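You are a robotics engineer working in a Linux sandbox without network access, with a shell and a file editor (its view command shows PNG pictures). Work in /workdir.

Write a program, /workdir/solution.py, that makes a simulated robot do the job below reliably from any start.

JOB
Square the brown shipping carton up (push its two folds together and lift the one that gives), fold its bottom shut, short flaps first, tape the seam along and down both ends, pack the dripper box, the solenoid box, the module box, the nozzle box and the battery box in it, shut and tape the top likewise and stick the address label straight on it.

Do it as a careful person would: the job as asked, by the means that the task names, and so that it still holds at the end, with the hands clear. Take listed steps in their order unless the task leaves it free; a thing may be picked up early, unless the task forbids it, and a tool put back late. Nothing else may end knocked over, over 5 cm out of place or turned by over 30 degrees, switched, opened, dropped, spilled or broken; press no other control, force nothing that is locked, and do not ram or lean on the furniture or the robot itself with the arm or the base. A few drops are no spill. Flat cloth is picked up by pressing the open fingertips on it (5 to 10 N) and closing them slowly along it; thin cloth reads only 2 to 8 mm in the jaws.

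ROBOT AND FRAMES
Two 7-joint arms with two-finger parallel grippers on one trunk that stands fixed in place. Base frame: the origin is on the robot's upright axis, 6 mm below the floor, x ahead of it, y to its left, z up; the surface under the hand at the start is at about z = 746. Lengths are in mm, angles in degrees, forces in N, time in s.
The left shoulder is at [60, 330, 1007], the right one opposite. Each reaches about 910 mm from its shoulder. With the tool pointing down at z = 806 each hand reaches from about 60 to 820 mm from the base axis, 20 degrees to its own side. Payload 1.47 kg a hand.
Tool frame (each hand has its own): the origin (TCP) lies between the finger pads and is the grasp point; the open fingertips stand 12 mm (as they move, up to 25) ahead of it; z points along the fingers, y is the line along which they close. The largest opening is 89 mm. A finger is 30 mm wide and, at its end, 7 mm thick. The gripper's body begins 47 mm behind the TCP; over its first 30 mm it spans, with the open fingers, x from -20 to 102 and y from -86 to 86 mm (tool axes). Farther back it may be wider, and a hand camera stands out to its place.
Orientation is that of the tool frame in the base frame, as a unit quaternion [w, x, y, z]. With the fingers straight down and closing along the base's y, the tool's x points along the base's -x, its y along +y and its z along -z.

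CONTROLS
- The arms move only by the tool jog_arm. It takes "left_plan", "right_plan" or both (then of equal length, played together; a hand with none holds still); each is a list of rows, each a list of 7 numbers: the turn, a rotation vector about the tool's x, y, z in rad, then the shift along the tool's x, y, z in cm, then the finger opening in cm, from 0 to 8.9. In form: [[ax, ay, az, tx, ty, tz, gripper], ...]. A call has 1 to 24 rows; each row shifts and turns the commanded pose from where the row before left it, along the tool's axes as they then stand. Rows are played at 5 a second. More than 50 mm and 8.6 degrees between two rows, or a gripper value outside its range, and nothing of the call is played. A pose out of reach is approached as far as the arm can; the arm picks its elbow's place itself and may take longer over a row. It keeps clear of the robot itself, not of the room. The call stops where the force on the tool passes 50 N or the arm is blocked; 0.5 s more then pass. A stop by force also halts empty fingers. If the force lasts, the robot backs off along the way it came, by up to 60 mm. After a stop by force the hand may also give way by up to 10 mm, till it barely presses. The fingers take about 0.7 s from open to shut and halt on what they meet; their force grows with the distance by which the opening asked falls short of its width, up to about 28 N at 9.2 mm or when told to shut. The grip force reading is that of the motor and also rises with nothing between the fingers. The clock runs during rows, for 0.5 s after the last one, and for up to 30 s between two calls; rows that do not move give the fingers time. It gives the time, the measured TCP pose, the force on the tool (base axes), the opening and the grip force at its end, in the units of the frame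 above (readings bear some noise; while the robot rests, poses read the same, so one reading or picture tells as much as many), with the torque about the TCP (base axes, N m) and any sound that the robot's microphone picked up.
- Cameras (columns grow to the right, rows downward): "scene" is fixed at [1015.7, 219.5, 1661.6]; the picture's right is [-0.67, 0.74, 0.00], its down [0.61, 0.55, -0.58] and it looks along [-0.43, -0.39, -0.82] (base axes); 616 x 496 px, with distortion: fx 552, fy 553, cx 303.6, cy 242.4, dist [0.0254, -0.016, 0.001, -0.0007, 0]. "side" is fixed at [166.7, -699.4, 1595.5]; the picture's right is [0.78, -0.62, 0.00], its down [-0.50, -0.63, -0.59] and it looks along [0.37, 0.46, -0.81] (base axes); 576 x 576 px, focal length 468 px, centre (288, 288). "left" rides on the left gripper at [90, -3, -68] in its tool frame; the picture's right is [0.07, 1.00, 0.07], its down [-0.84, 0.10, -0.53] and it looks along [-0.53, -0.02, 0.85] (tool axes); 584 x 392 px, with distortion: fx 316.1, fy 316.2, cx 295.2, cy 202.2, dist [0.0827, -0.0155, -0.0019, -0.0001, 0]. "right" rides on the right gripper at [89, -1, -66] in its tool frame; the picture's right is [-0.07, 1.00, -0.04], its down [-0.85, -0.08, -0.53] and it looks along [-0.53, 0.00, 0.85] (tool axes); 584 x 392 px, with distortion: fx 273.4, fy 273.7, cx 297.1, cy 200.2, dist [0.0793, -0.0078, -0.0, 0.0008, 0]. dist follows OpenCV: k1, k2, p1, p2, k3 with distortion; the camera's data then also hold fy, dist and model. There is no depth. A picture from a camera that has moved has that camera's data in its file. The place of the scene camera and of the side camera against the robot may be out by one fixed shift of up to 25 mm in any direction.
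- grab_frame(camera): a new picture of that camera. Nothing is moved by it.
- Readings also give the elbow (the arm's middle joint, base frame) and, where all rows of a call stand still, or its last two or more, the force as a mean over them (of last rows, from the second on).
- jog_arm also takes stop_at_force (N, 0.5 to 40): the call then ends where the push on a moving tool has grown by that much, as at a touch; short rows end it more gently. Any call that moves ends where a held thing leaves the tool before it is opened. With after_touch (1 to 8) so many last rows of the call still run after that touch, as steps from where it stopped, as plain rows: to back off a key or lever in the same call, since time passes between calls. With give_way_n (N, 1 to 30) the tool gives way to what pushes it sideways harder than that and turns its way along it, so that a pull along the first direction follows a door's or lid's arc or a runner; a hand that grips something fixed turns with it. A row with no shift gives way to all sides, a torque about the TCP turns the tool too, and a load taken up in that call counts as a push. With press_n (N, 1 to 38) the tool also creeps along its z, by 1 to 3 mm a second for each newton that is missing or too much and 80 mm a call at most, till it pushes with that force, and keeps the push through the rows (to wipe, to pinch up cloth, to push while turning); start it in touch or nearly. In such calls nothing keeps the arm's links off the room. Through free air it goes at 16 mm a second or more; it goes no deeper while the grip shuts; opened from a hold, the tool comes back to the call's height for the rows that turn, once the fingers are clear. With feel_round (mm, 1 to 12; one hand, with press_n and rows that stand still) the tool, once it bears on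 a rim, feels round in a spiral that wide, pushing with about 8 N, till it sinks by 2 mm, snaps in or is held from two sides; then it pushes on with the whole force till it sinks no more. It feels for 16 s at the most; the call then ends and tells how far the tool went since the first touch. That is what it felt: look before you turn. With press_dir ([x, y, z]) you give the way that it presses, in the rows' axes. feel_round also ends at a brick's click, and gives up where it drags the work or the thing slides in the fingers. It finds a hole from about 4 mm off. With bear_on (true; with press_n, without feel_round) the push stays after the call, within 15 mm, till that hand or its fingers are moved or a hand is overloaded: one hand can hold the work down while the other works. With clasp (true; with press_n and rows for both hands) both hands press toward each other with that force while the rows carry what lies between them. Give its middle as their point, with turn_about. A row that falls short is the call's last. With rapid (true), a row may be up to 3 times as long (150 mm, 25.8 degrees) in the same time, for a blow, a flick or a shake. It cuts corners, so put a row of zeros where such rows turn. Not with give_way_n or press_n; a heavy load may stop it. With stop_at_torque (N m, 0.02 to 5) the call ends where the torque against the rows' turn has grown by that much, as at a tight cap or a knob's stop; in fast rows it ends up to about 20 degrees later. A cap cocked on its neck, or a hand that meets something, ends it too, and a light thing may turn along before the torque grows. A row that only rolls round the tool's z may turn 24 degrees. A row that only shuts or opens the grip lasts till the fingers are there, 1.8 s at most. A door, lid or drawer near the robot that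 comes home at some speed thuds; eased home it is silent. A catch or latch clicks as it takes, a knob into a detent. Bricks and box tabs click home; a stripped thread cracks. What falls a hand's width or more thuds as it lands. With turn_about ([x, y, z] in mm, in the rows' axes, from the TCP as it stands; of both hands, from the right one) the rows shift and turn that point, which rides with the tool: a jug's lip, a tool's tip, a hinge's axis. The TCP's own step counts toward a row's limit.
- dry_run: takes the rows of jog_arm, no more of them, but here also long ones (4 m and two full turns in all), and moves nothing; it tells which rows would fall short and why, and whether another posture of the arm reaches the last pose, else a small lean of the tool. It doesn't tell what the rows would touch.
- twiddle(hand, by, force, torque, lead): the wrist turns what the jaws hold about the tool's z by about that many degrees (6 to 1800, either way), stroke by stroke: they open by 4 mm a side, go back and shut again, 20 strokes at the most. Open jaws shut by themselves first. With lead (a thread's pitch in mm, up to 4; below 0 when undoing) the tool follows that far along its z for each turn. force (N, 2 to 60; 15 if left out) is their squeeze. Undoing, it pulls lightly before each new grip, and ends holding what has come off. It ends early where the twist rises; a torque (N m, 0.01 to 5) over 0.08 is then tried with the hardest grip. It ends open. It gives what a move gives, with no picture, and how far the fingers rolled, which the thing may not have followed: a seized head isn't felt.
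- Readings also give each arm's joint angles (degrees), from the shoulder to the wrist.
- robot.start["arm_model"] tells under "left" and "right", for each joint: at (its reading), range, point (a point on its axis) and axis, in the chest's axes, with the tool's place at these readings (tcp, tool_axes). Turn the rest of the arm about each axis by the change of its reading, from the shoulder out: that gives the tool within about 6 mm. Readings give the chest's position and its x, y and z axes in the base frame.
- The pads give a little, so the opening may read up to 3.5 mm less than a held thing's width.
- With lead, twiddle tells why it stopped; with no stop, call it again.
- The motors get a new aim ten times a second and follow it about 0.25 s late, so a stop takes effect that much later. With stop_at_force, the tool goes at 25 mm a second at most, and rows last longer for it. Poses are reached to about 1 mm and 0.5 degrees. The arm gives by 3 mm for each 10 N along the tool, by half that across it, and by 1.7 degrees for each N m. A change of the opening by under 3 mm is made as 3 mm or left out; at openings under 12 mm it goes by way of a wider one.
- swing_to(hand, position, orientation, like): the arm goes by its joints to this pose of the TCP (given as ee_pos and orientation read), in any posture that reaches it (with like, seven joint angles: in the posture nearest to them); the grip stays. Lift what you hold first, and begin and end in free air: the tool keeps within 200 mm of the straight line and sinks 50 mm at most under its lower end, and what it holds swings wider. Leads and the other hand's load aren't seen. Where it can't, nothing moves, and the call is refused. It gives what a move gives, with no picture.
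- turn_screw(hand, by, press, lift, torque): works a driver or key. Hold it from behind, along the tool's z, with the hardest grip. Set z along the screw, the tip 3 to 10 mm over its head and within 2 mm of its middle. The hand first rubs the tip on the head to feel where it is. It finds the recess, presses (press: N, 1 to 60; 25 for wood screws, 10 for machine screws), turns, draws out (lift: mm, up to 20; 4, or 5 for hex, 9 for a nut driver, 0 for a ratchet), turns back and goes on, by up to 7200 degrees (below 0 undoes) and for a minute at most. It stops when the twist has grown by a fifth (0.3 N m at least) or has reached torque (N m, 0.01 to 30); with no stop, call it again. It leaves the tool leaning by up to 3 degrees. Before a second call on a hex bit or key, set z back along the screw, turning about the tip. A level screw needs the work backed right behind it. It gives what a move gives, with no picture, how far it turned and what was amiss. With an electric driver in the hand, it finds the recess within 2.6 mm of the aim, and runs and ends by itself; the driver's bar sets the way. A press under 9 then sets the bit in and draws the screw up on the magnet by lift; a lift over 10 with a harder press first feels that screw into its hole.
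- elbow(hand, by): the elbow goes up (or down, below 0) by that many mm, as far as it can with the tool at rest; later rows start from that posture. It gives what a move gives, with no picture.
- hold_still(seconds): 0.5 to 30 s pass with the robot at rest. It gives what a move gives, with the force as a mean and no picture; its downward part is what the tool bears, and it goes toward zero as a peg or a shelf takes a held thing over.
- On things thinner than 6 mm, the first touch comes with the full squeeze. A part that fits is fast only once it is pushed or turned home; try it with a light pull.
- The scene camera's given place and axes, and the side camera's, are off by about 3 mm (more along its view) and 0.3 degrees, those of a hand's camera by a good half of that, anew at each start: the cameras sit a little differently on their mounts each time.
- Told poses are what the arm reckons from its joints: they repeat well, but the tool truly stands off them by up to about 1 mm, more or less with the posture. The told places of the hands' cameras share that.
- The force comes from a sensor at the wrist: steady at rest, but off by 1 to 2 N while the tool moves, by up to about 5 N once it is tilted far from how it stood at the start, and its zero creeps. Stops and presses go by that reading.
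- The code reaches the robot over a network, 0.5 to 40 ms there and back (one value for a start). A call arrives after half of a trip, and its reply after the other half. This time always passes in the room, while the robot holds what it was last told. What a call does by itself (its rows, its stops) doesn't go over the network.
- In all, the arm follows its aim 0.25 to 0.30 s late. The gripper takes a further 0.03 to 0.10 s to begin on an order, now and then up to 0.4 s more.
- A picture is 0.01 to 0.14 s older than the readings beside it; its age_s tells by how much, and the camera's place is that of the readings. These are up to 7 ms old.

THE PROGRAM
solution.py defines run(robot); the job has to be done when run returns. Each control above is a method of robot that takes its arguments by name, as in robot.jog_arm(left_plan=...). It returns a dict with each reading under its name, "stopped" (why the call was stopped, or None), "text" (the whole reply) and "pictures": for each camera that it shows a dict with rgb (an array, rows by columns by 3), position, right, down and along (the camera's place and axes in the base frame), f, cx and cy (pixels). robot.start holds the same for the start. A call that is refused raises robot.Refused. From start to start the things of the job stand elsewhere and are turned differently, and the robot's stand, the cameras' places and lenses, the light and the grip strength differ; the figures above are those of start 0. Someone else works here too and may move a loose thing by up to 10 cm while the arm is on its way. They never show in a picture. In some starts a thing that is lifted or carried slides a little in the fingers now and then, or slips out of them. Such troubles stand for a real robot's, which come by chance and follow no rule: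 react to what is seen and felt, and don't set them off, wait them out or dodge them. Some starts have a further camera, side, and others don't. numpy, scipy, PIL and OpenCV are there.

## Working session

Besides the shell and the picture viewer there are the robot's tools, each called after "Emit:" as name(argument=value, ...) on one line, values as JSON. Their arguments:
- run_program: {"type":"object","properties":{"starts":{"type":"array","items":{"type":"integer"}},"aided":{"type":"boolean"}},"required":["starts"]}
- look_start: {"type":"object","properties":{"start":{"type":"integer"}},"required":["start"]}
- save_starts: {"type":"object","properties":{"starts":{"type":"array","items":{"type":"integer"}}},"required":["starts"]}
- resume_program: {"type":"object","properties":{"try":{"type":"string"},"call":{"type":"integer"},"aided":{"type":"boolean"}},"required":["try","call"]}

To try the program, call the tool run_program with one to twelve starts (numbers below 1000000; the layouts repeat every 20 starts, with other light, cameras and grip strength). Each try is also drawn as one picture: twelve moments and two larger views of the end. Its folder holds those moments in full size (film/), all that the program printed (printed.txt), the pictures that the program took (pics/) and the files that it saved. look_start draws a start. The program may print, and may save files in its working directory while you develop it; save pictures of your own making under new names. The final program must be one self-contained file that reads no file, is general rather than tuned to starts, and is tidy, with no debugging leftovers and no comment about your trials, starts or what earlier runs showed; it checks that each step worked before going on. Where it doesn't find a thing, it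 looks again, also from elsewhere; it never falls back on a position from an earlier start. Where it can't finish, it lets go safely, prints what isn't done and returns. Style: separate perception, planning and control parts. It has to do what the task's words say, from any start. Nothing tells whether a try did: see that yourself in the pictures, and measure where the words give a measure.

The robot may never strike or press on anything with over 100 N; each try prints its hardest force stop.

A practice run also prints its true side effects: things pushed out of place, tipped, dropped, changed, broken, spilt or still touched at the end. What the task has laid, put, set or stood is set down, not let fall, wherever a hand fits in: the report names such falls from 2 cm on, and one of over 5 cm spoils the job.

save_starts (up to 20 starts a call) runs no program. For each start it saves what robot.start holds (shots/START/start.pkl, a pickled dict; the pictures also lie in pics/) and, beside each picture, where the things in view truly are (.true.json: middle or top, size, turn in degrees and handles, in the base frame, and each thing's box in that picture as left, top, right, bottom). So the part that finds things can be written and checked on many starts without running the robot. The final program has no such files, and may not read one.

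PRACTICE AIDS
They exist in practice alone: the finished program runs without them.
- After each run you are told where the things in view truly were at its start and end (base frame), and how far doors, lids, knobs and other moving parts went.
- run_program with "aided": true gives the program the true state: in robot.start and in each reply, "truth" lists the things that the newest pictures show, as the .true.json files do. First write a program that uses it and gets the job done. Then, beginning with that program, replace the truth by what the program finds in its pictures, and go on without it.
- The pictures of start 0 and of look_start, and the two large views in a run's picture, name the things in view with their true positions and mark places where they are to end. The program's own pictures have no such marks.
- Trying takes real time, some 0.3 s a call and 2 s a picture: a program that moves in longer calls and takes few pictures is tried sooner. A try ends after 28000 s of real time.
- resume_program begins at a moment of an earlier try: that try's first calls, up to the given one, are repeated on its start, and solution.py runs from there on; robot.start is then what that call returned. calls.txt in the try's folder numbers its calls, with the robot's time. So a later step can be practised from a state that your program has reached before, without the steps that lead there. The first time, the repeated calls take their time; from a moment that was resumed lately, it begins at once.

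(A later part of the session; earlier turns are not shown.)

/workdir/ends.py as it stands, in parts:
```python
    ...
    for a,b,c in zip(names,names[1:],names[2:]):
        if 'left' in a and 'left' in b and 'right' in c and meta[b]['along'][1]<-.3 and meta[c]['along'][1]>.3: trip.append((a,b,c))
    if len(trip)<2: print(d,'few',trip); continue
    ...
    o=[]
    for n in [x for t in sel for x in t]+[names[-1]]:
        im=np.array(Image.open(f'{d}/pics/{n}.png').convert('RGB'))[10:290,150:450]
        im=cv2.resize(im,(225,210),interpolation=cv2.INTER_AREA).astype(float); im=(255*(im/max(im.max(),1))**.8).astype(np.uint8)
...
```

Emit:
run_program(starts=[512,513,514,515,516,517])

```text
start 512: the program ran to its end; ended at 923 s after 556 calls; force stops 0; side effects: none; picture: runs/109_start512/film.png
truly, at the start (base frame, mm): brown shipping carton middle [445.0, -199.0, 737.0], turned -81.0 degrees; dripper box middle [500.0, 181.0, 755.0], turned 100.0 degrees; brown shipping carton inside top [405.0, -205.0, 828.0], turned -81.0 degrees; solenoid box middle [315.0, 210.0, 757.0], turned -20.0 degrees; module box middle [606.0, 209.0, 752.0], turned 7.0 degrees; nozzle box middle [377.0, -42.0, 750.0], turned 116.0 degrees; battery box middle [399.0, 105.0, 746.0], turned -27.0 degrees; address label middle [610.0, 92.0, 810.0], turned -88.0 degrees; brown shipping carton left wall middle [442.0, -179.0, 744.0], turned to 2.0 degrees (shut 90.0, open 0.0); brown shipping carton left bottom flap middle [355.0, -192.0, 744.0], turned to 0.0 degrees (shut 90.0, open 0.0); brown shipping carton front bottom flap middle [354.0, -213.0, 737.0], turned to 0.0 degrees (shut 90.0, open 0.0); brown shipping carton left top flap middle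 [528.0, -166.0, 744.0], turned to 0.0 degrees (shut 90.0, open 0.0); brown shipping carton front top flap middle [535.0, -185.0, 737.0], turned to 0.0 degrees (shut 90.0, open 0.0); label feeder middle [636.0, 92.0, 772.0], turned -88.0 degrees; brown shipping carton back wall middle [472.0, -377.0, 747.0], turned to 178.0 degrees (shut 90.0, open 0.0); brown shipping carton back bottom flap middle [381.0, -391.0, 747.0], turned to 0.0 degrees (shut 90.0, open 0.0)
truly, at the end (base frame, mm): brown shipping carton middle [573.0, -174.0, 782.0], turned -76.0 degrees; dripper box middle [527.0, -132.0, 763.0], turned -77.0 degrees; brown shipping carton inside top [484.0, -197.0, 743.0], turned -76.0 degrees; solenoid box middle [451.0, -145.0, 765.0], turned 104.0 degrees; module box middle [446.0, -242.0, 759.0], turned 102.0 degrees; nozzle box middle [532.0, -227.0, 757.0], turned 104.0 degrees; address label middle [444.0, -208.0, 830.0], turned -165.0 degrees; brown shipping carton left top flap middle [468.0, -134.0, 824.0], turned to 89.9 degrees (shut 90.0, open 0.0); brown shipping carton back top flap middle [439.0, -210.0, 828.0], turned to 90.2 degrees (shut 90.0, open 0.0); brown shipping carton front top flap middle [529.0, -186.0, 828.0], turned to 90.2 degrees (shut 90.0, open 0.0); brown shipping carton right top flap middle [500.0, -262.0, 824.0], turned to 89.9 degrees (shut 90.0, open 0.0); brown shipping carton left wall middle [456.0, -89.0, 782.0], turned to 89.5 degrees (shut 90.0, open 0.0); brown shipping carton back wall middle [395.0, -221.0, 782.0], turned to 90.5 degrees (shut 90.0, open 0.0); brown shipping carton left bottom flap middle [468.0, -134.0, 740.0], turned to 89.7 degrees (shut 90.0, open 0.0); brown shipping carton back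 bottom flap middle [439.0, -210.0, 737.0], turned to 90.0 degrees (shut 90.0, open 0.0); brown shipping carton right wall middle [512.0, -306.0, 782.0], turned to 89.5 degrees (shut 90.0, open 0.0)
truly, parts that move: brown shipping carton left wall turns from 90 (shut) to 0 (open) degrees: 2 at the start, 2 to 135 on the way, 89.5 at the end; brown shipping carton left bottom flap turns from 90 (shut) to 0 (open) degrees: 0 at the start, -0.1 to 115.5 on the way, 89.7 at the end; brown shipping carton front bottom flap turns from 90 (shut) to 0 (open) degrees: 0 at the start, 0 to 90.3 on the way, 90 at the end; brown shipping carton left top flap turns from 90 (shut) to 0 (open) degrees: 0 at the start, 0 to 99.3 on the way, 89.9 at the end; brown shipping carton front top flap turns from 90 (shut) to 0 (open) degrees: 0 at the start, -2.1 to 90.3 on the way, 90.2 at the end; brown shipping carton back wall turns from 90 (shut) to 0 (open) degrees: 178 at the start, 45 to 178 on the way, 90.5 at the end; brown shipping carton back bottom flap turns from 90 (shut) to 0 (open) degrees: 0 at the start, -0.7 to 90.3 on the way, 90 at the end; brown shipping carton right wall turns from 90 (shut) to 0 (open) degrees: 2 at the start, 2 to 135 on the way, 89.5 at the end
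the carton is packed, taped and labelled

start 513: the program ran to its end; ended at 880 s after 526 calls; force stops 0; side effects: none; picture: runs/109_start513/film.png
truly, at the start (base frame, mm): brown shipping carton middle [507.0, -64.0, 751.0], turned -61.0 degrees; dripper box middle [458.0, 293.0, 767.0], turned 1.0 degrees; brown shipping carton inside top [473.0, -83.0, 842.0], turned -61.0 degrees; solenoid box middle [679.0, 89.0, 769.0], turned 4.0 degrees; module box middle [528.0, 153.0, 765.0], turned -96.0 degrees; nozzle box middle [330.0, 362.0, 763.0], turned -140.0 degrees; battery box middle [431.0, 171.0, 759.0], turned 163.0 degrees; address label middle [639.0, 326.0, 824.0], turned -93.0 degrees; brown shipping carton left bottom flap middle [421.0, -89.0, 758.0], turned to 0.0 degrees (shut 90.0, open 0.0); brown shipping carton front bottom flap middle [428.0, -108.0, 751.0], turned to 0.0 degrees (shut 90.0, open 0.0); brown shipping carton left wall middle [498.0, -46.0, 758.0], turned to 2.0 degrees (shut 90.0, open 0.0); brown shipping carton left top flap middle [574.0, -4.0, 758.0], turned to 0.0 degrees (shut 90.0, open 0.0); brown shipping carton back bottom flap middle [515.0, -266.0, 761.0], turned to 0.0 degrees (shut 90.0, open 0.0); label feeder middle [665.0, 325.0, 786.0], turned -93.0 degrees; brown shipping carton front top flap middle [587.0, -20.0, 751.0], turned to 0.0 degrees (shut 90.0, open 0.0); brown shipping carton right bottom flap middle [528.0, -281.0, 754.0], turned to -0.0 degrees (shut 90.0, open 0.0)
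truly, at the end (base frame, mm): brown shipping carton middle [575.0, -130.0, 796.0], turned -84.0 degrees; dripper box middle [530.0, -69.0, 775.0], turned -84.0 degrees; brown shipping carton inside top [483.0, -140.0, 757.0], turned -84.0 degrees; solenoid box middle [454.0, -78.0, 777.0], turned -81.0 degrees; module box middle [538.0, -191.0, 772.0], turned -83.0 degrees; battery box middle [463.0, -145.0, 793.0], turned 97.0 degrees; address label middle [441.0, -143.0, 844.0], turned -175.0 degrees; brown shipping carton back top flap middle [437.0, -140.0, 842.0], turned to 90.2 degrees (shut 90.0, open 0.0); brown shipping carton left top flap middle [475.0, -72.0, 838.0], turned to 89.9 degrees (shut 90.0, open 0.0); brown shipping carton front top flap middle [529.0, -135.0, 842.0], turned to 90.2 degrees (shut 90.0, open 0.0); brown shipping carton right top flap middle [491.0, -203.0, 838.0], turned to 89.9 degrees (shut 90.0, open 0.0); brown shipping carton left wall middle [472.0, -26.0, 796.0], turned to 91.3 degrees (shut 90.0, open 0.0); brown shipping carton back wall middle [392.0, -145.0, 796.0], turned to 88.7 degrees (shut 90.0, open 0.0); brown shipping carton left bottom flap middle [475.0, -72.0, 754.0], turned to 89.7 degrees (shut 90.0, open 0.0); brown shipping carton back bottom flap middle [437.0, -140.0, 751.0], turned to 90.0 degrees (shut 90.0, open 0.0); brown shipping carton right wall middle [494.0, -249.0, 796.0], turned to 91.3 degrees (shut 90.0, open 0.0)
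truly, parts that move: brown shipping carton left bottom flap turns from 90 (shut) to 0 (open) degrees: 0 at the start, 0 to 115.1 on the way, 89.7 at the end; brown shipping carton front bottom flap turns from 90 (shut) to 0 (open) degrees: 0 at the start, 0 to 90.3 on the way, 90 at the end; brown shipping carton left wall turns from 90 (shut) to 0 (open) degrees: 2 at the start, 2 to 135 on the way, 91.3 at the end; brown shipping carton left top flap turns from 90 (shut) to 0 (open) degrees: 0 at the start, 0 to 99.6 on the way, 89.9 at the end; brown shipping carton back bottom flap turns from 90 (shut) to 0 (open) degrees: 0 at the start, -0.4 to 90.3 on the way, 90 at the end; brown shipping carton front top flap turns from 90 (shut) to 0 (open) degrees: 0 at the start, -1.4 to 90.3 on the way, 90.2 at the end; brown shipping carton right bottom flap turns from 90 (shut) to 0 (open) degrees: -0 at the start, -0.2 to 116.4 on the way, 89.7 at the end; brown shipping carton back wall turns from 90 (shut) to 0 (open) degrees: 178 at the start, 45 to 178 on the way, 88.7 at the end
the carton is packed, taped and labelled

start 514: the program ran to its end; ended at 961 s after 541 calls; force stops 0; side effects: none; picture: runs/109_start514/film.png
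truly, at the start (base frame, mm): brown shipping carton middle [420.0, -149.0, 748.0], turned -71.0 degrees; dripper box middle [375.0, 227.0, 765.0], turned 88.0 degrees; brown shipping carton inside top [383.0, -162.0, 840.0], turned -71.0 degrees; solenoid box middle [579.0, 202.0, 767.0], turned -136.0 degrees; module box middle [621.0, -51.0, 762.0], turned -101.0 degrees; nozzle box middle [380.0, 68.0, 760.0], turned 11.0 degrees; battery box middle [520.0, 55.0, 757.0], turned 84.0 degrees; address label middle [686.0, 91.0, 822.0], turned -99.0 degrees; brown shipping carton left wall middle [414.0, -130.0, 755.0], turned to 2.0 degrees (shut 90.0, open 0.0); brown shipping carton left bottom flap middle [331.0, -159.0, 755.0], turned to 0.0 degrees (shut 90.0, open 0.0); brown shipping carton left top flap middle [496.0, -101.0, 755.0], turned to 0.0 degrees (shut 90.0, open 0.0); brown shipping carton front bottom flap middle [334.0, -179.0, 748.0], turned to 0.0 degrees (shut 90.0, open 0.0); brown shipping carton front top flap middle [506.0, -119.0, 748.0], turned to 0.0 degrees (shut 90.0, open 0.0); brown shipping carton back wall middle [480.0, -319.0, 758.0], turned to 178.0 degrees (shut 90.0, open 0.0); brown shipping carton back bottom flap middle [394.0, -349.0, 758.0], turned to 0.0 degrees (shut 90.0, open 0.0); brown shipping carton back top flap middle [566.0, -289.0, 758.0], turned to 0.0 degrees (shut 90.0, open 0.0)
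truly, at the end (base frame, mm): brown shipping carton middle [559.0, -183.0, 794.0], turned -80.0 degrees; brown shipping carton inside top [469.0, -199.0, 754.0], turned -80.0 degrees; module box middle [527.0, -249.0, 769.0], turned -80.0 degrees; nozzle box middle [456.0, -223.0, 767.0], turned 101.0 degrees; battery box middle [522.0, -237.0, 795.0], turned 100.0 degrees; address label middle [425.0, -205.0, 841.0], turned -170.0 degrees; brown shipping carton left top flap middle [456.0, -133.0, 836.0], turned to 89.9 degrees (shut 90.0, open 0.0); brown shipping carton back top flap middle [423.0, -206.0, 839.0], turned to 90.2 degrees (shut 90.0, open 0.0); brown shipping carton front top flap middle [514.0, -191.0, 839.0], turned to 90.2 degrees (shut 90.0, open 0.0); brown shipping carton right top flap middle [481.0, -263.0, 836.0], turned to 89.9 degrees (shut 90.0, open 0.0); brown shipping carton left wall middle [448.0, -88.0, 794.0], turned to 90.7 degrees (shut 90.0, open 0.0); brown shipping carton back wall middle [378.0, -214.0, 794.0], turned to 89.3 degrees (shut 90.0, open 0.0); brown shipping carton left bottom flap middle [456.0, -133.0, 752.0], turned to 89.7 degrees (shut 90.0, open 0.0); brown shipping carton back bottom flap middle [423.0, -206.0, 748.0], turned to 90.0 degrees (shut 90.0, open 0.0); brown shipping carton right wall middle [489.0, -308.0, 794.0], turned to 90.7 degrees (shut 90.0, open 0.0); brown shipping carton front bottom flap middle [514.0, -191.0, 748.0], turned to 90.0 degrees (shut 90.0, open 0.0)
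truly, parts that move: brown shipping carton left wall turns from 90 (shut) to 0 (open) degrees: 2 at the start, 2 to 135 on the way, 90.7 at the end; brown shipping carton left bottom flap turns from 90 (shut) to 0 (open) degrees: 0 at the start, 0 to 116.4 on the way, 89.7 at the end; brown shipping carton left top flap turns from 90 (shut) to 0 (open) degrees: 0 at the start, 0 to 99.1 on the way, 89.9 at the end; brown shipping carton front bottom flap turns from 90 (shut) to 0 (open) degrees: 0 at the start, 0 to 90.3 on the way, 90 at the end; brown shipping carton front top flap turns from 90 (shut) to 0 (open) degrees: 0 at the start, -1.6 to 90.3 on the way, 90.2 at the end; brown shipping carton back wall turns from 90 (shut) to 0 (open) degrees: 178 at the start, 45 to 178 on the way, 89.3 at the end; brown shipping carton back bottom flap turns from 90 (shut) to 0 (open) degrees: 0 at the start, -0.7 to 90.3 on the way, 90 at the end; brown shipping carton back top flap turns from 90 (shut) to 0 (open) degrees: 0 at the start, -0.4 to 90.3 on the way, 90.2 at the end
trying again: the fingers have come down on something at the dripper box
the carton is packed, taped and labelled

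start 515: the program ran to its end; ended at 897 s after 550 calls; force stops 0; side effects: none; picture: runs/109_start515/film.png
truly, at the start (base frame, mm): brown shipping carton middle [447.0, -174.0, 738.0], turned 2.0 degrees; dripper box middle [413.0, 84.0, 757.0], turned 156.0 degrees; brown shipping carton inside top [448.0, -214.0, 830.0], turned 2.0 degrees; solenoid box middle [473.0, 228.0, 759.0], turned -168.0 degrees; module box middle [511.0, 67.0, 754.0], turned 76.0 degrees; nozzle box middle [583.0, 127.0, 752.0], turned -28.0 degrees; battery box middle [586.0, 27.0, 748.0], turned -177.0 degrees; address label middle [720.0, 68.0, 812.0], turned -116.0 degrees; brown shipping carton left bottom flap middle [430.0, -262.0, 745.0], turned to 0.0 degrees (shut 90.0, open 0.0); brown shipping carton front bottom flap middle [450.0, -266.0, 738.0], turned to 0.0 degrees (shut 90.0, open 0.0); brown shipping carton left wall middle [427.0, -175.0, 745.0], turned to 2.0 degrees (shut 90.0, open 0.0); brown shipping carton left top flap middle [423.0, -88.0, 745.0], turned to 0.0 degrees (shut 90.0, open 0.0); brown shipping carton back bottom flap middle [630.0, -259.0, 748.0], turned to 0.0 degrees (shut 90.0, open 0.0); brown shipping carton front top flap middle [443.0, -83.0, 738.0], turned to 0.0 degrees (shut 90.0, open 0.0); brown shipping carton back wall middle [626.0, -168.0, 748.0], turned to 178.0 degrees (shut 90.0, open 0.0); brown shipping carton right bottom flap middle [650.0, -255.0, 741.0], turned to -0.0 degrees (shut 90.0, open 0.0)
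truly, at the end (base frame, mm): brown shipping carton middle [541.0, -148.0, 784.0], turned -74.0 degrees; dripper box middle [477.0, -100.0, 764.0], turned -79.0 degrees; brown shipping carton inside top [453.0, -173.0, 744.0], turned -74.0 degrees; solenoid box middle [388.0, -127.0, 766.0], turned 106.0 degrees; module box middle [516.0, -220.0, 761.0], turned 111.0 degrees; nozzle box middle [435.0, -201.0, 759.0], turned -74.0 degrees; battery box middle [438.0, -204.0, 785.0], turned -75.0 degrees; address label middle [410.0, -189.0, 831.0], turned -165.0 degrees; brown shipping carton left top flap middle [432.0, -107.0, 826.0], turned to 89.9 degrees (shut 90.0, open 0.0); brown shipping carton back top flap middle [407.0, -180.0, 829.0], turned to 90.2 degrees (shut 90.0, open 0.0); brown shipping carton front top flap middle [497.0, -161.0, 829.0], turned to 90.2 degrees (shut 90.0, open 0.0); brown shipping carton right top flap middle [472.0, -233.0, 826.0], turned to 89.9 degrees (shut 90.0, open 0.0); brown shipping carton left wall middle [421.0, -63.0, 784.0], turned to 91.9 degrees (shut 90.0, open 0.0); brown shipping carton back wall middle [363.0, -192.0, 784.0], turned to 88.1 degrees (shut 90.0, open 0.0); brown shipping carton left bottom flap middle [432.0, -107.0, 742.0], turned to 89.7 degrees (shut 90.0, open 0.0); brown shipping carton back bottom flap middle [407.0, -180.0, 738.0], turned to 90.0 degrees (shut 90.0, open 0.0)
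truly, parts that move: brown shipping carton left bottom flap turns from 90 (shut) to 0 (open) degrees: 0 at the start, 0 to 115.5 on the way, 89.7 at the end; brown shipping carton front bottom flap turns from 90 (shut) to 0 (open) degrees: 0 at the start, -1.5 to 90.3 on the way, 90 at the end; brown shipping carton left wall turns from 90 (shut) to 0 (open) degrees: 2 at the start, 2 to 135 on the way, 91.9 at the end; brown shipping carton left top flap turns from 90 (shut) to 0 (open) degrees: 0 at the start, 0 to 99.6 on the way, 89.9 at the end; brown shipping carton back bottom flap turns from 90 (shut) to 0 (open) degrees: 0 at the start, -2 to 90.3 on the way, 90 at the end; brown shipping carton front top flap turns from 90 (shut) to 0 (open) degrees: 0 at the start, -0.9 to 90.3 on the way, 90.2 at the end; brown shipping carton back wall turns from 90 (shut) to 0 (open) degrees: 178 at the start, 45 to 178 on the way, 88.1 at the end; brown shipping carton right bottom flap turns from 90 (shut) to 0 (open) degrees: -0 at the start, -0.1 to 117 on the way, 89.7 at the end
the carton is packed, taped and labelled

start 516: the program ran to its end; ended at 909 s after 543 calls; force stops 0; side effects: none; picture: runs/109_start516/film.png
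truly, at the start (base frame, mm): brown shipping carton middle [498.0, 73.0, 738.0], turned -96.0 degrees; dripper box middle [722.0, 221.0, 756.0], turned -41.0 degrees; brown shipping carton inside top [459.0, 77.0, 830.0], turned -96.0 degrees; solenoid box middle [326.0, 317.0, 758.0], turned -10.0 degrees; module box middle [300.0, 423.0, 753.0], turned 23.0 degrees; nozzle box middle [335.0, 224.0, 751.0], turned 76.0 degrees; battery box middle [548.0, 241.0, 747.0], turned 17.0 degrees; address label middle [627.0, 381.0, 811.0], turned -47.0 degrees; brown shipping carton back top flap middle [571.0, -115.0, 748.0], turned to 0.0 degrees (shut 90.0, open 0.0); brown shipping carton back wall middle [480.0, -106.0, 748.0], turned to 178.0 degrees (shut 90.0, open 0.0); brown shipping carton left top flap middle [587.0, 85.0, 745.0], turned to 0.0 degrees (shut 90.0, open 0.0); brown shipping carton front top flap middle [589.0, 64.0, 738.0], turned to 0.0 degrees (shut 90.0, open 0.0); brown shipping carton left wall middle [500.0, 93.0, 745.0], turned to 2.0 degrees (shut 90.0, open 0.0); brown shipping carton right top flap middle [565.0, -134.0, 741.0], turned to -0.0 degrees (shut 90.0, open 0.0); brown shipping carton right wall middle [478.0, -126.0, 741.0], turned to 2.0 degrees (shut 90.0, open 0.0); label feeder middle [646.0, 399.0, 774.0], turned -47.0 degrees
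truly, at the end (base frame, mm): brown shipping carton middle [557.0, -106.0, 784.0], turned -80.0 degrees; dripper box middle [503.0, -58.0, 763.0], turned 98.0 degrees; brown shipping carton inside top [467.0, -122.0, 744.0], turned -80.0 degrees; solenoid box middle [535.0, -174.0, 765.0], turned 101.0 degrees; module box middle [450.0, -158.0, 760.0], turned -85.0 degrees; nozzle box middle [427.0, -85.0, 758.0], turned 104.0 degrees; battery box middle [428.0, -68.0, 784.0], turned -79.0 degrees; address label middle [428.0, -135.0, 831.0], turned -170.0 degrees; brown shipping carton back top flap middle [421.0, -130.0, 829.0], turned to 90.2 degrees (shut 90.0, open 0.0); brown shipping carton left top flap middle [455.0, -57.0, 825.0], turned to 89.9 degrees (shut 90.0, open 0.0); brown shipping carton front top flap middle [512.0, -114.0, 829.0], turned to 90.2 degrees (shut 90.0, open 0.0); brown shipping carton right top flap middle [479.0, -187.0, 825.0], turned to 89.9 degrees (shut 90.0, open 0.0); brown shipping carton left wall middle [447.0, -12.0, 784.0], turned to 90.0 degrees (shut 90.0, open 0.0); brown shipping carton back wall middle [376.0, -138.0, 784.0], turned to 90.0 degrees (shut 90.0, open 0.0); brown shipping carton left bottom flap middle [455.0, -57.0, 742.0], turned to 89.7 degrees (shut 90.0, open 0.0); brown shipping carton back bottom flap middle [421.0, -130.0, 738.0], turned to 90.0 degrees (shut 90.0, open 0.0)
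truly, parts that move: brown shipping carton back top flap turns from 90 (shut) to 0 (open) degrees: 0 at the start, -0.1 to 90.3 on the way, 90.2 at the end; brown shipping carton back wall turns from 90 (shut) to 0 (open) degrees: 178 at the start, 45 to 178 on the way, 90 at the end; brown shipping carton left top flap turns from 90 (shut) to 0 (open) degrees: 0 at the start, -0.1 to 98.3 on the way, 89.9 at the end; brown shipping carton front top flap turns from 90 (shut) to 0 (open) degrees: 0 at the start, -2.3 to 90.3 on the way, 90.2 at the end; brown shipping carton left wall turns from 90 (shut) to 0 (open) degrees: 2 at the start, 2 to 135 on the way, 90 at the end; brown shipping carton right top flap turns from 90 (shut) to 0 (open) degrees: -0 at the start, -0 to 99.3 on the way, 89.9 at the end; brown shipping carton right wall turns from 90 (shut) to 0 (open) degrees: 2 at the start, 2 to 135 on the way, 90 at the end; brown shipping carton left bottom flap turns from 90 (shut) to 0 (open) degrees: 0 at the start, -0.1 to 114.5 on the way, 89.7 at the end
trying again: the fingers have come down on something at the dripper box
the carton is packed, taped and labelled

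start 517: the program ran to its end; ended at 898 s after 545 calls; force stops 0; side effects: none; picture: runs/109_start517/film.png
truly, at the start (base frame, mm): brown shipping carton middle [410.0, -217.0, 741.0], turned -103.0 degrees; dripper box middle [539.0, 188.0, 760.0], turned -71.0 degrees; brown shipping carton inside top [371.0, -208.0, 833.0], turned -103.0 degrees; solenoid box middle [340.0, 163.0, 762.0], turned 16.0 degrees; module box middle [361.0, -55.0, 757.0], turned 180.0 degrees; nozzle box middle [294.0, 18.0, 755.0], turned -109.0 degrees; battery box middle [498.0, 56.0, 750.0], turned 124.0 degrees; address label middle [620.0, 25.0, 814.0], turned -97.0 degrees; brown shipping carton back top flap middle [457.0, -413.0, 751.0], turned to 0.0 degrees (shut 90.0, open 0.0); brown shipping carton right top flap middle [449.0, -432.0, 744.0], turned to -0.0 degrees (shut 90.0, open 0.0); brown shipping carton back wall middle [369.0, -392.0, 751.0], turned to 178.0 degrees (shut 90.0, open 0.0); brown shipping carton right wall middle [364.0, -412.0, 744.0], turned to 2.0 degrees (shut 90.0, open 0.0); brown shipping carton front top flap middle [499.0, -238.0, 741.0], turned to 0.0 degrees (shut 90.0, open 0.0); brown shipping carton left top flap middle [500.0, -218.0, 748.0], turned to 0.0 degrees (shut 90.0, open 0.0); brown shipping carton back bottom flap middle [280.0, -371.0, 751.0], turned to 0.0 degrees (shut 90.0, open 0.0); brown shipping carton left wall middle [415.0, -198.0, 748.0], turned to 2.0 degrees (shut 90.0, open 0.0)
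truly, at the end (base frame, mm): brown shipping carton middle [542.0, -189.0, 787.0], turned -75.0 degrees; dripper box middle [493.0, -143.0, 767.0], turned 106.0 degrees; brown shipping carton inside top [453.0, -213.0, 747.0], turned -75.0 degrees; module box middle [520.0, -262.0, 764.0], turned -73.0 degrees; nozzle box middle [442.0, -260.0, 762.0], turned -75.0 degrees; battery box middle [489.0, -146.0, 798.0], turned -76.0 degrees; address label middle [413.0, -224.0, 834.0], turned -165.0 degrees; brown shipping carton left top flap middle [436.0, -149.0, 828.0], turned to 89.9 degrees (shut 90.0, open 0.0); brown shipping carton back top flap middle [409.0, -225.0, 832.0], turned to 90.2 degrees (shut 90.0, open 0.0); brown shipping carton front top flap middle [498.0, -201.0, 832.0], turned to 90.2 degrees (shut 90.0, open 0.0); brown shipping carton right top flap middle [470.0, -277.0, 828.0], turned to 89.9 degrees (shut 90.0, open 0.0); brown shipping carton left wall middle [424.0, -105.0, 787.0], turned to 89.7 degrees (shut 90.0, open 0.0); brown shipping carton back wall middle [365.0, -237.0, 787.0], turned to 90.3 degrees (shut 90.0, open 0.0); brown shipping carton left bottom flap middle [436.0, -149.0, 745.0], turned to 89.7 degrees (shut 90.0, open 0.0); brown shipping carton back bottom flap middle [409.0, -225.0, 741.0], turned to 90.0 degrees (shut 90.0, open 0.0); brown shipping carton right wall middle [482.0, -321.0, 787.0], turned to 89.7 degrees (shut 90.0, open 0.0)
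truly, parts that move: brown shipping carton back top flap turns from 90 (shut) to 0 (open) degrees: 0 at the start, -0.2 to 90.3 on the way, 90.2 at the end; brown shipping carton right top flap turns from 90 (shut) to 0 (open) degrees: -0 at the start, -0.6 to 99.3 on the way, 89.9 at the end; brown shipping carton back wall turns from 90 (shut) to 0 (open) degrees: 178 at the start, 45 to 178 on the way, 90.3 at the end; brown shipping carton right wall turns from 90 (shut) to 0 (open) degrees: 2 at the start, 2 to 135 on the way, 89.7 at the end; brown shipping carton front top flap turns from 90 (shut) to 0 (open) degrees: 0 at the start, -1.8 to 90.3 on the way, 90.2 at the end; brown shipping carton left top flap turns from 90 (shut) to 0 (open) degrees: 0 at the start, 0 to 97.6 on the way, 89.9 at the end; brown shipping carton back bottom flap turns from 90 (shut) to 0 (open) degrees: 0 at the start, -0.9 to 90.3 on the way, 90 at the end; brown shipping carton left wall turns from 90 (shut) to 0 (open) degrees: 2 at the start, 2 to 135 on the way, 89.7 at the end
the carton is packed, taped and labelled
```

```bash
cd /workdir; python3 - <<'E'
s=open('ends.py').read()
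s=s.replace("meta[c]['along'][1]>.3: trip","meta[c]['along'][1]>.3 and meta[b]['position'][2]>960: trip")
s=s.replace("""    for n in [x for t in sel for x in t]+[names[-1]]:
        im=np.array(Image.open(f'{d}/pics/{n}.png').convert('RGB'))[10:290,150:450]""","""    def boxes(n):
        h=cv2.cvtColor(np.array(Image.open(f'{d}/pics/{n}.png').convert('RGB'))[110:290,200:393],cv2.COLOR_RGB2HSV)
        return ((h[...,0]>50)&(h[...,0]<120)&(h[...,1]>110)&(h[...,2]>45)).sum()>200
    inside=next(n for n in names[:names.index(sel[1][0])][::-1] if boxes(n))
    for n in [*sel[0],inside,*sel[1],names[-1]]:
        im=np.array(Image.open(f'{d}/pics/{n}.png').convert('RGB')); im=im[120:290,205:387] if n==inside else im[10:290,150:450]""")
open('ends.py','w').write(s)
E
python3 ends.py '109_start51[2-7]'; cp v/a.png v/e109.png
```

```text
(no output)
```

View /workdir/v/e109.png

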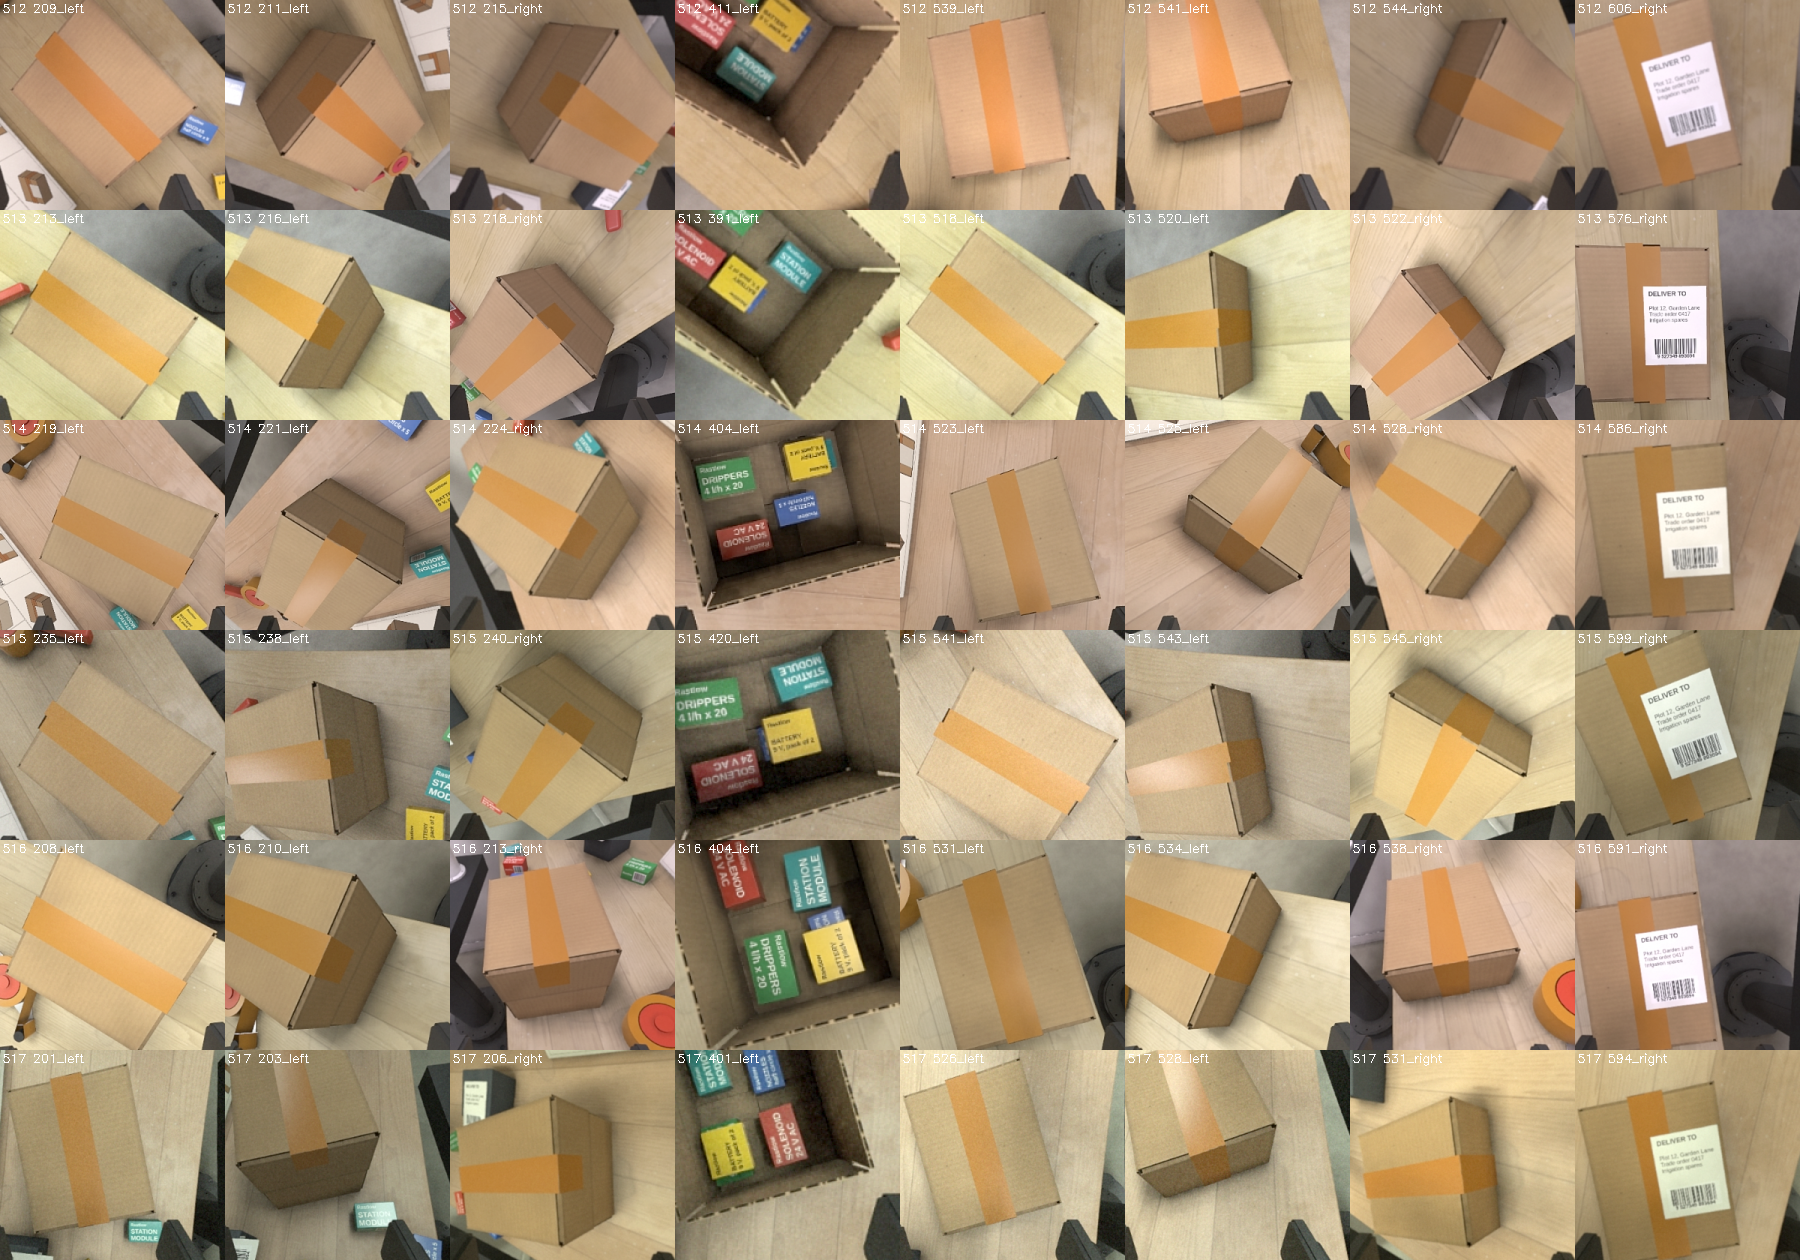

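```bash
cd /workdir && cmp solution.py final_v8.py
```

```text
(no output)
```

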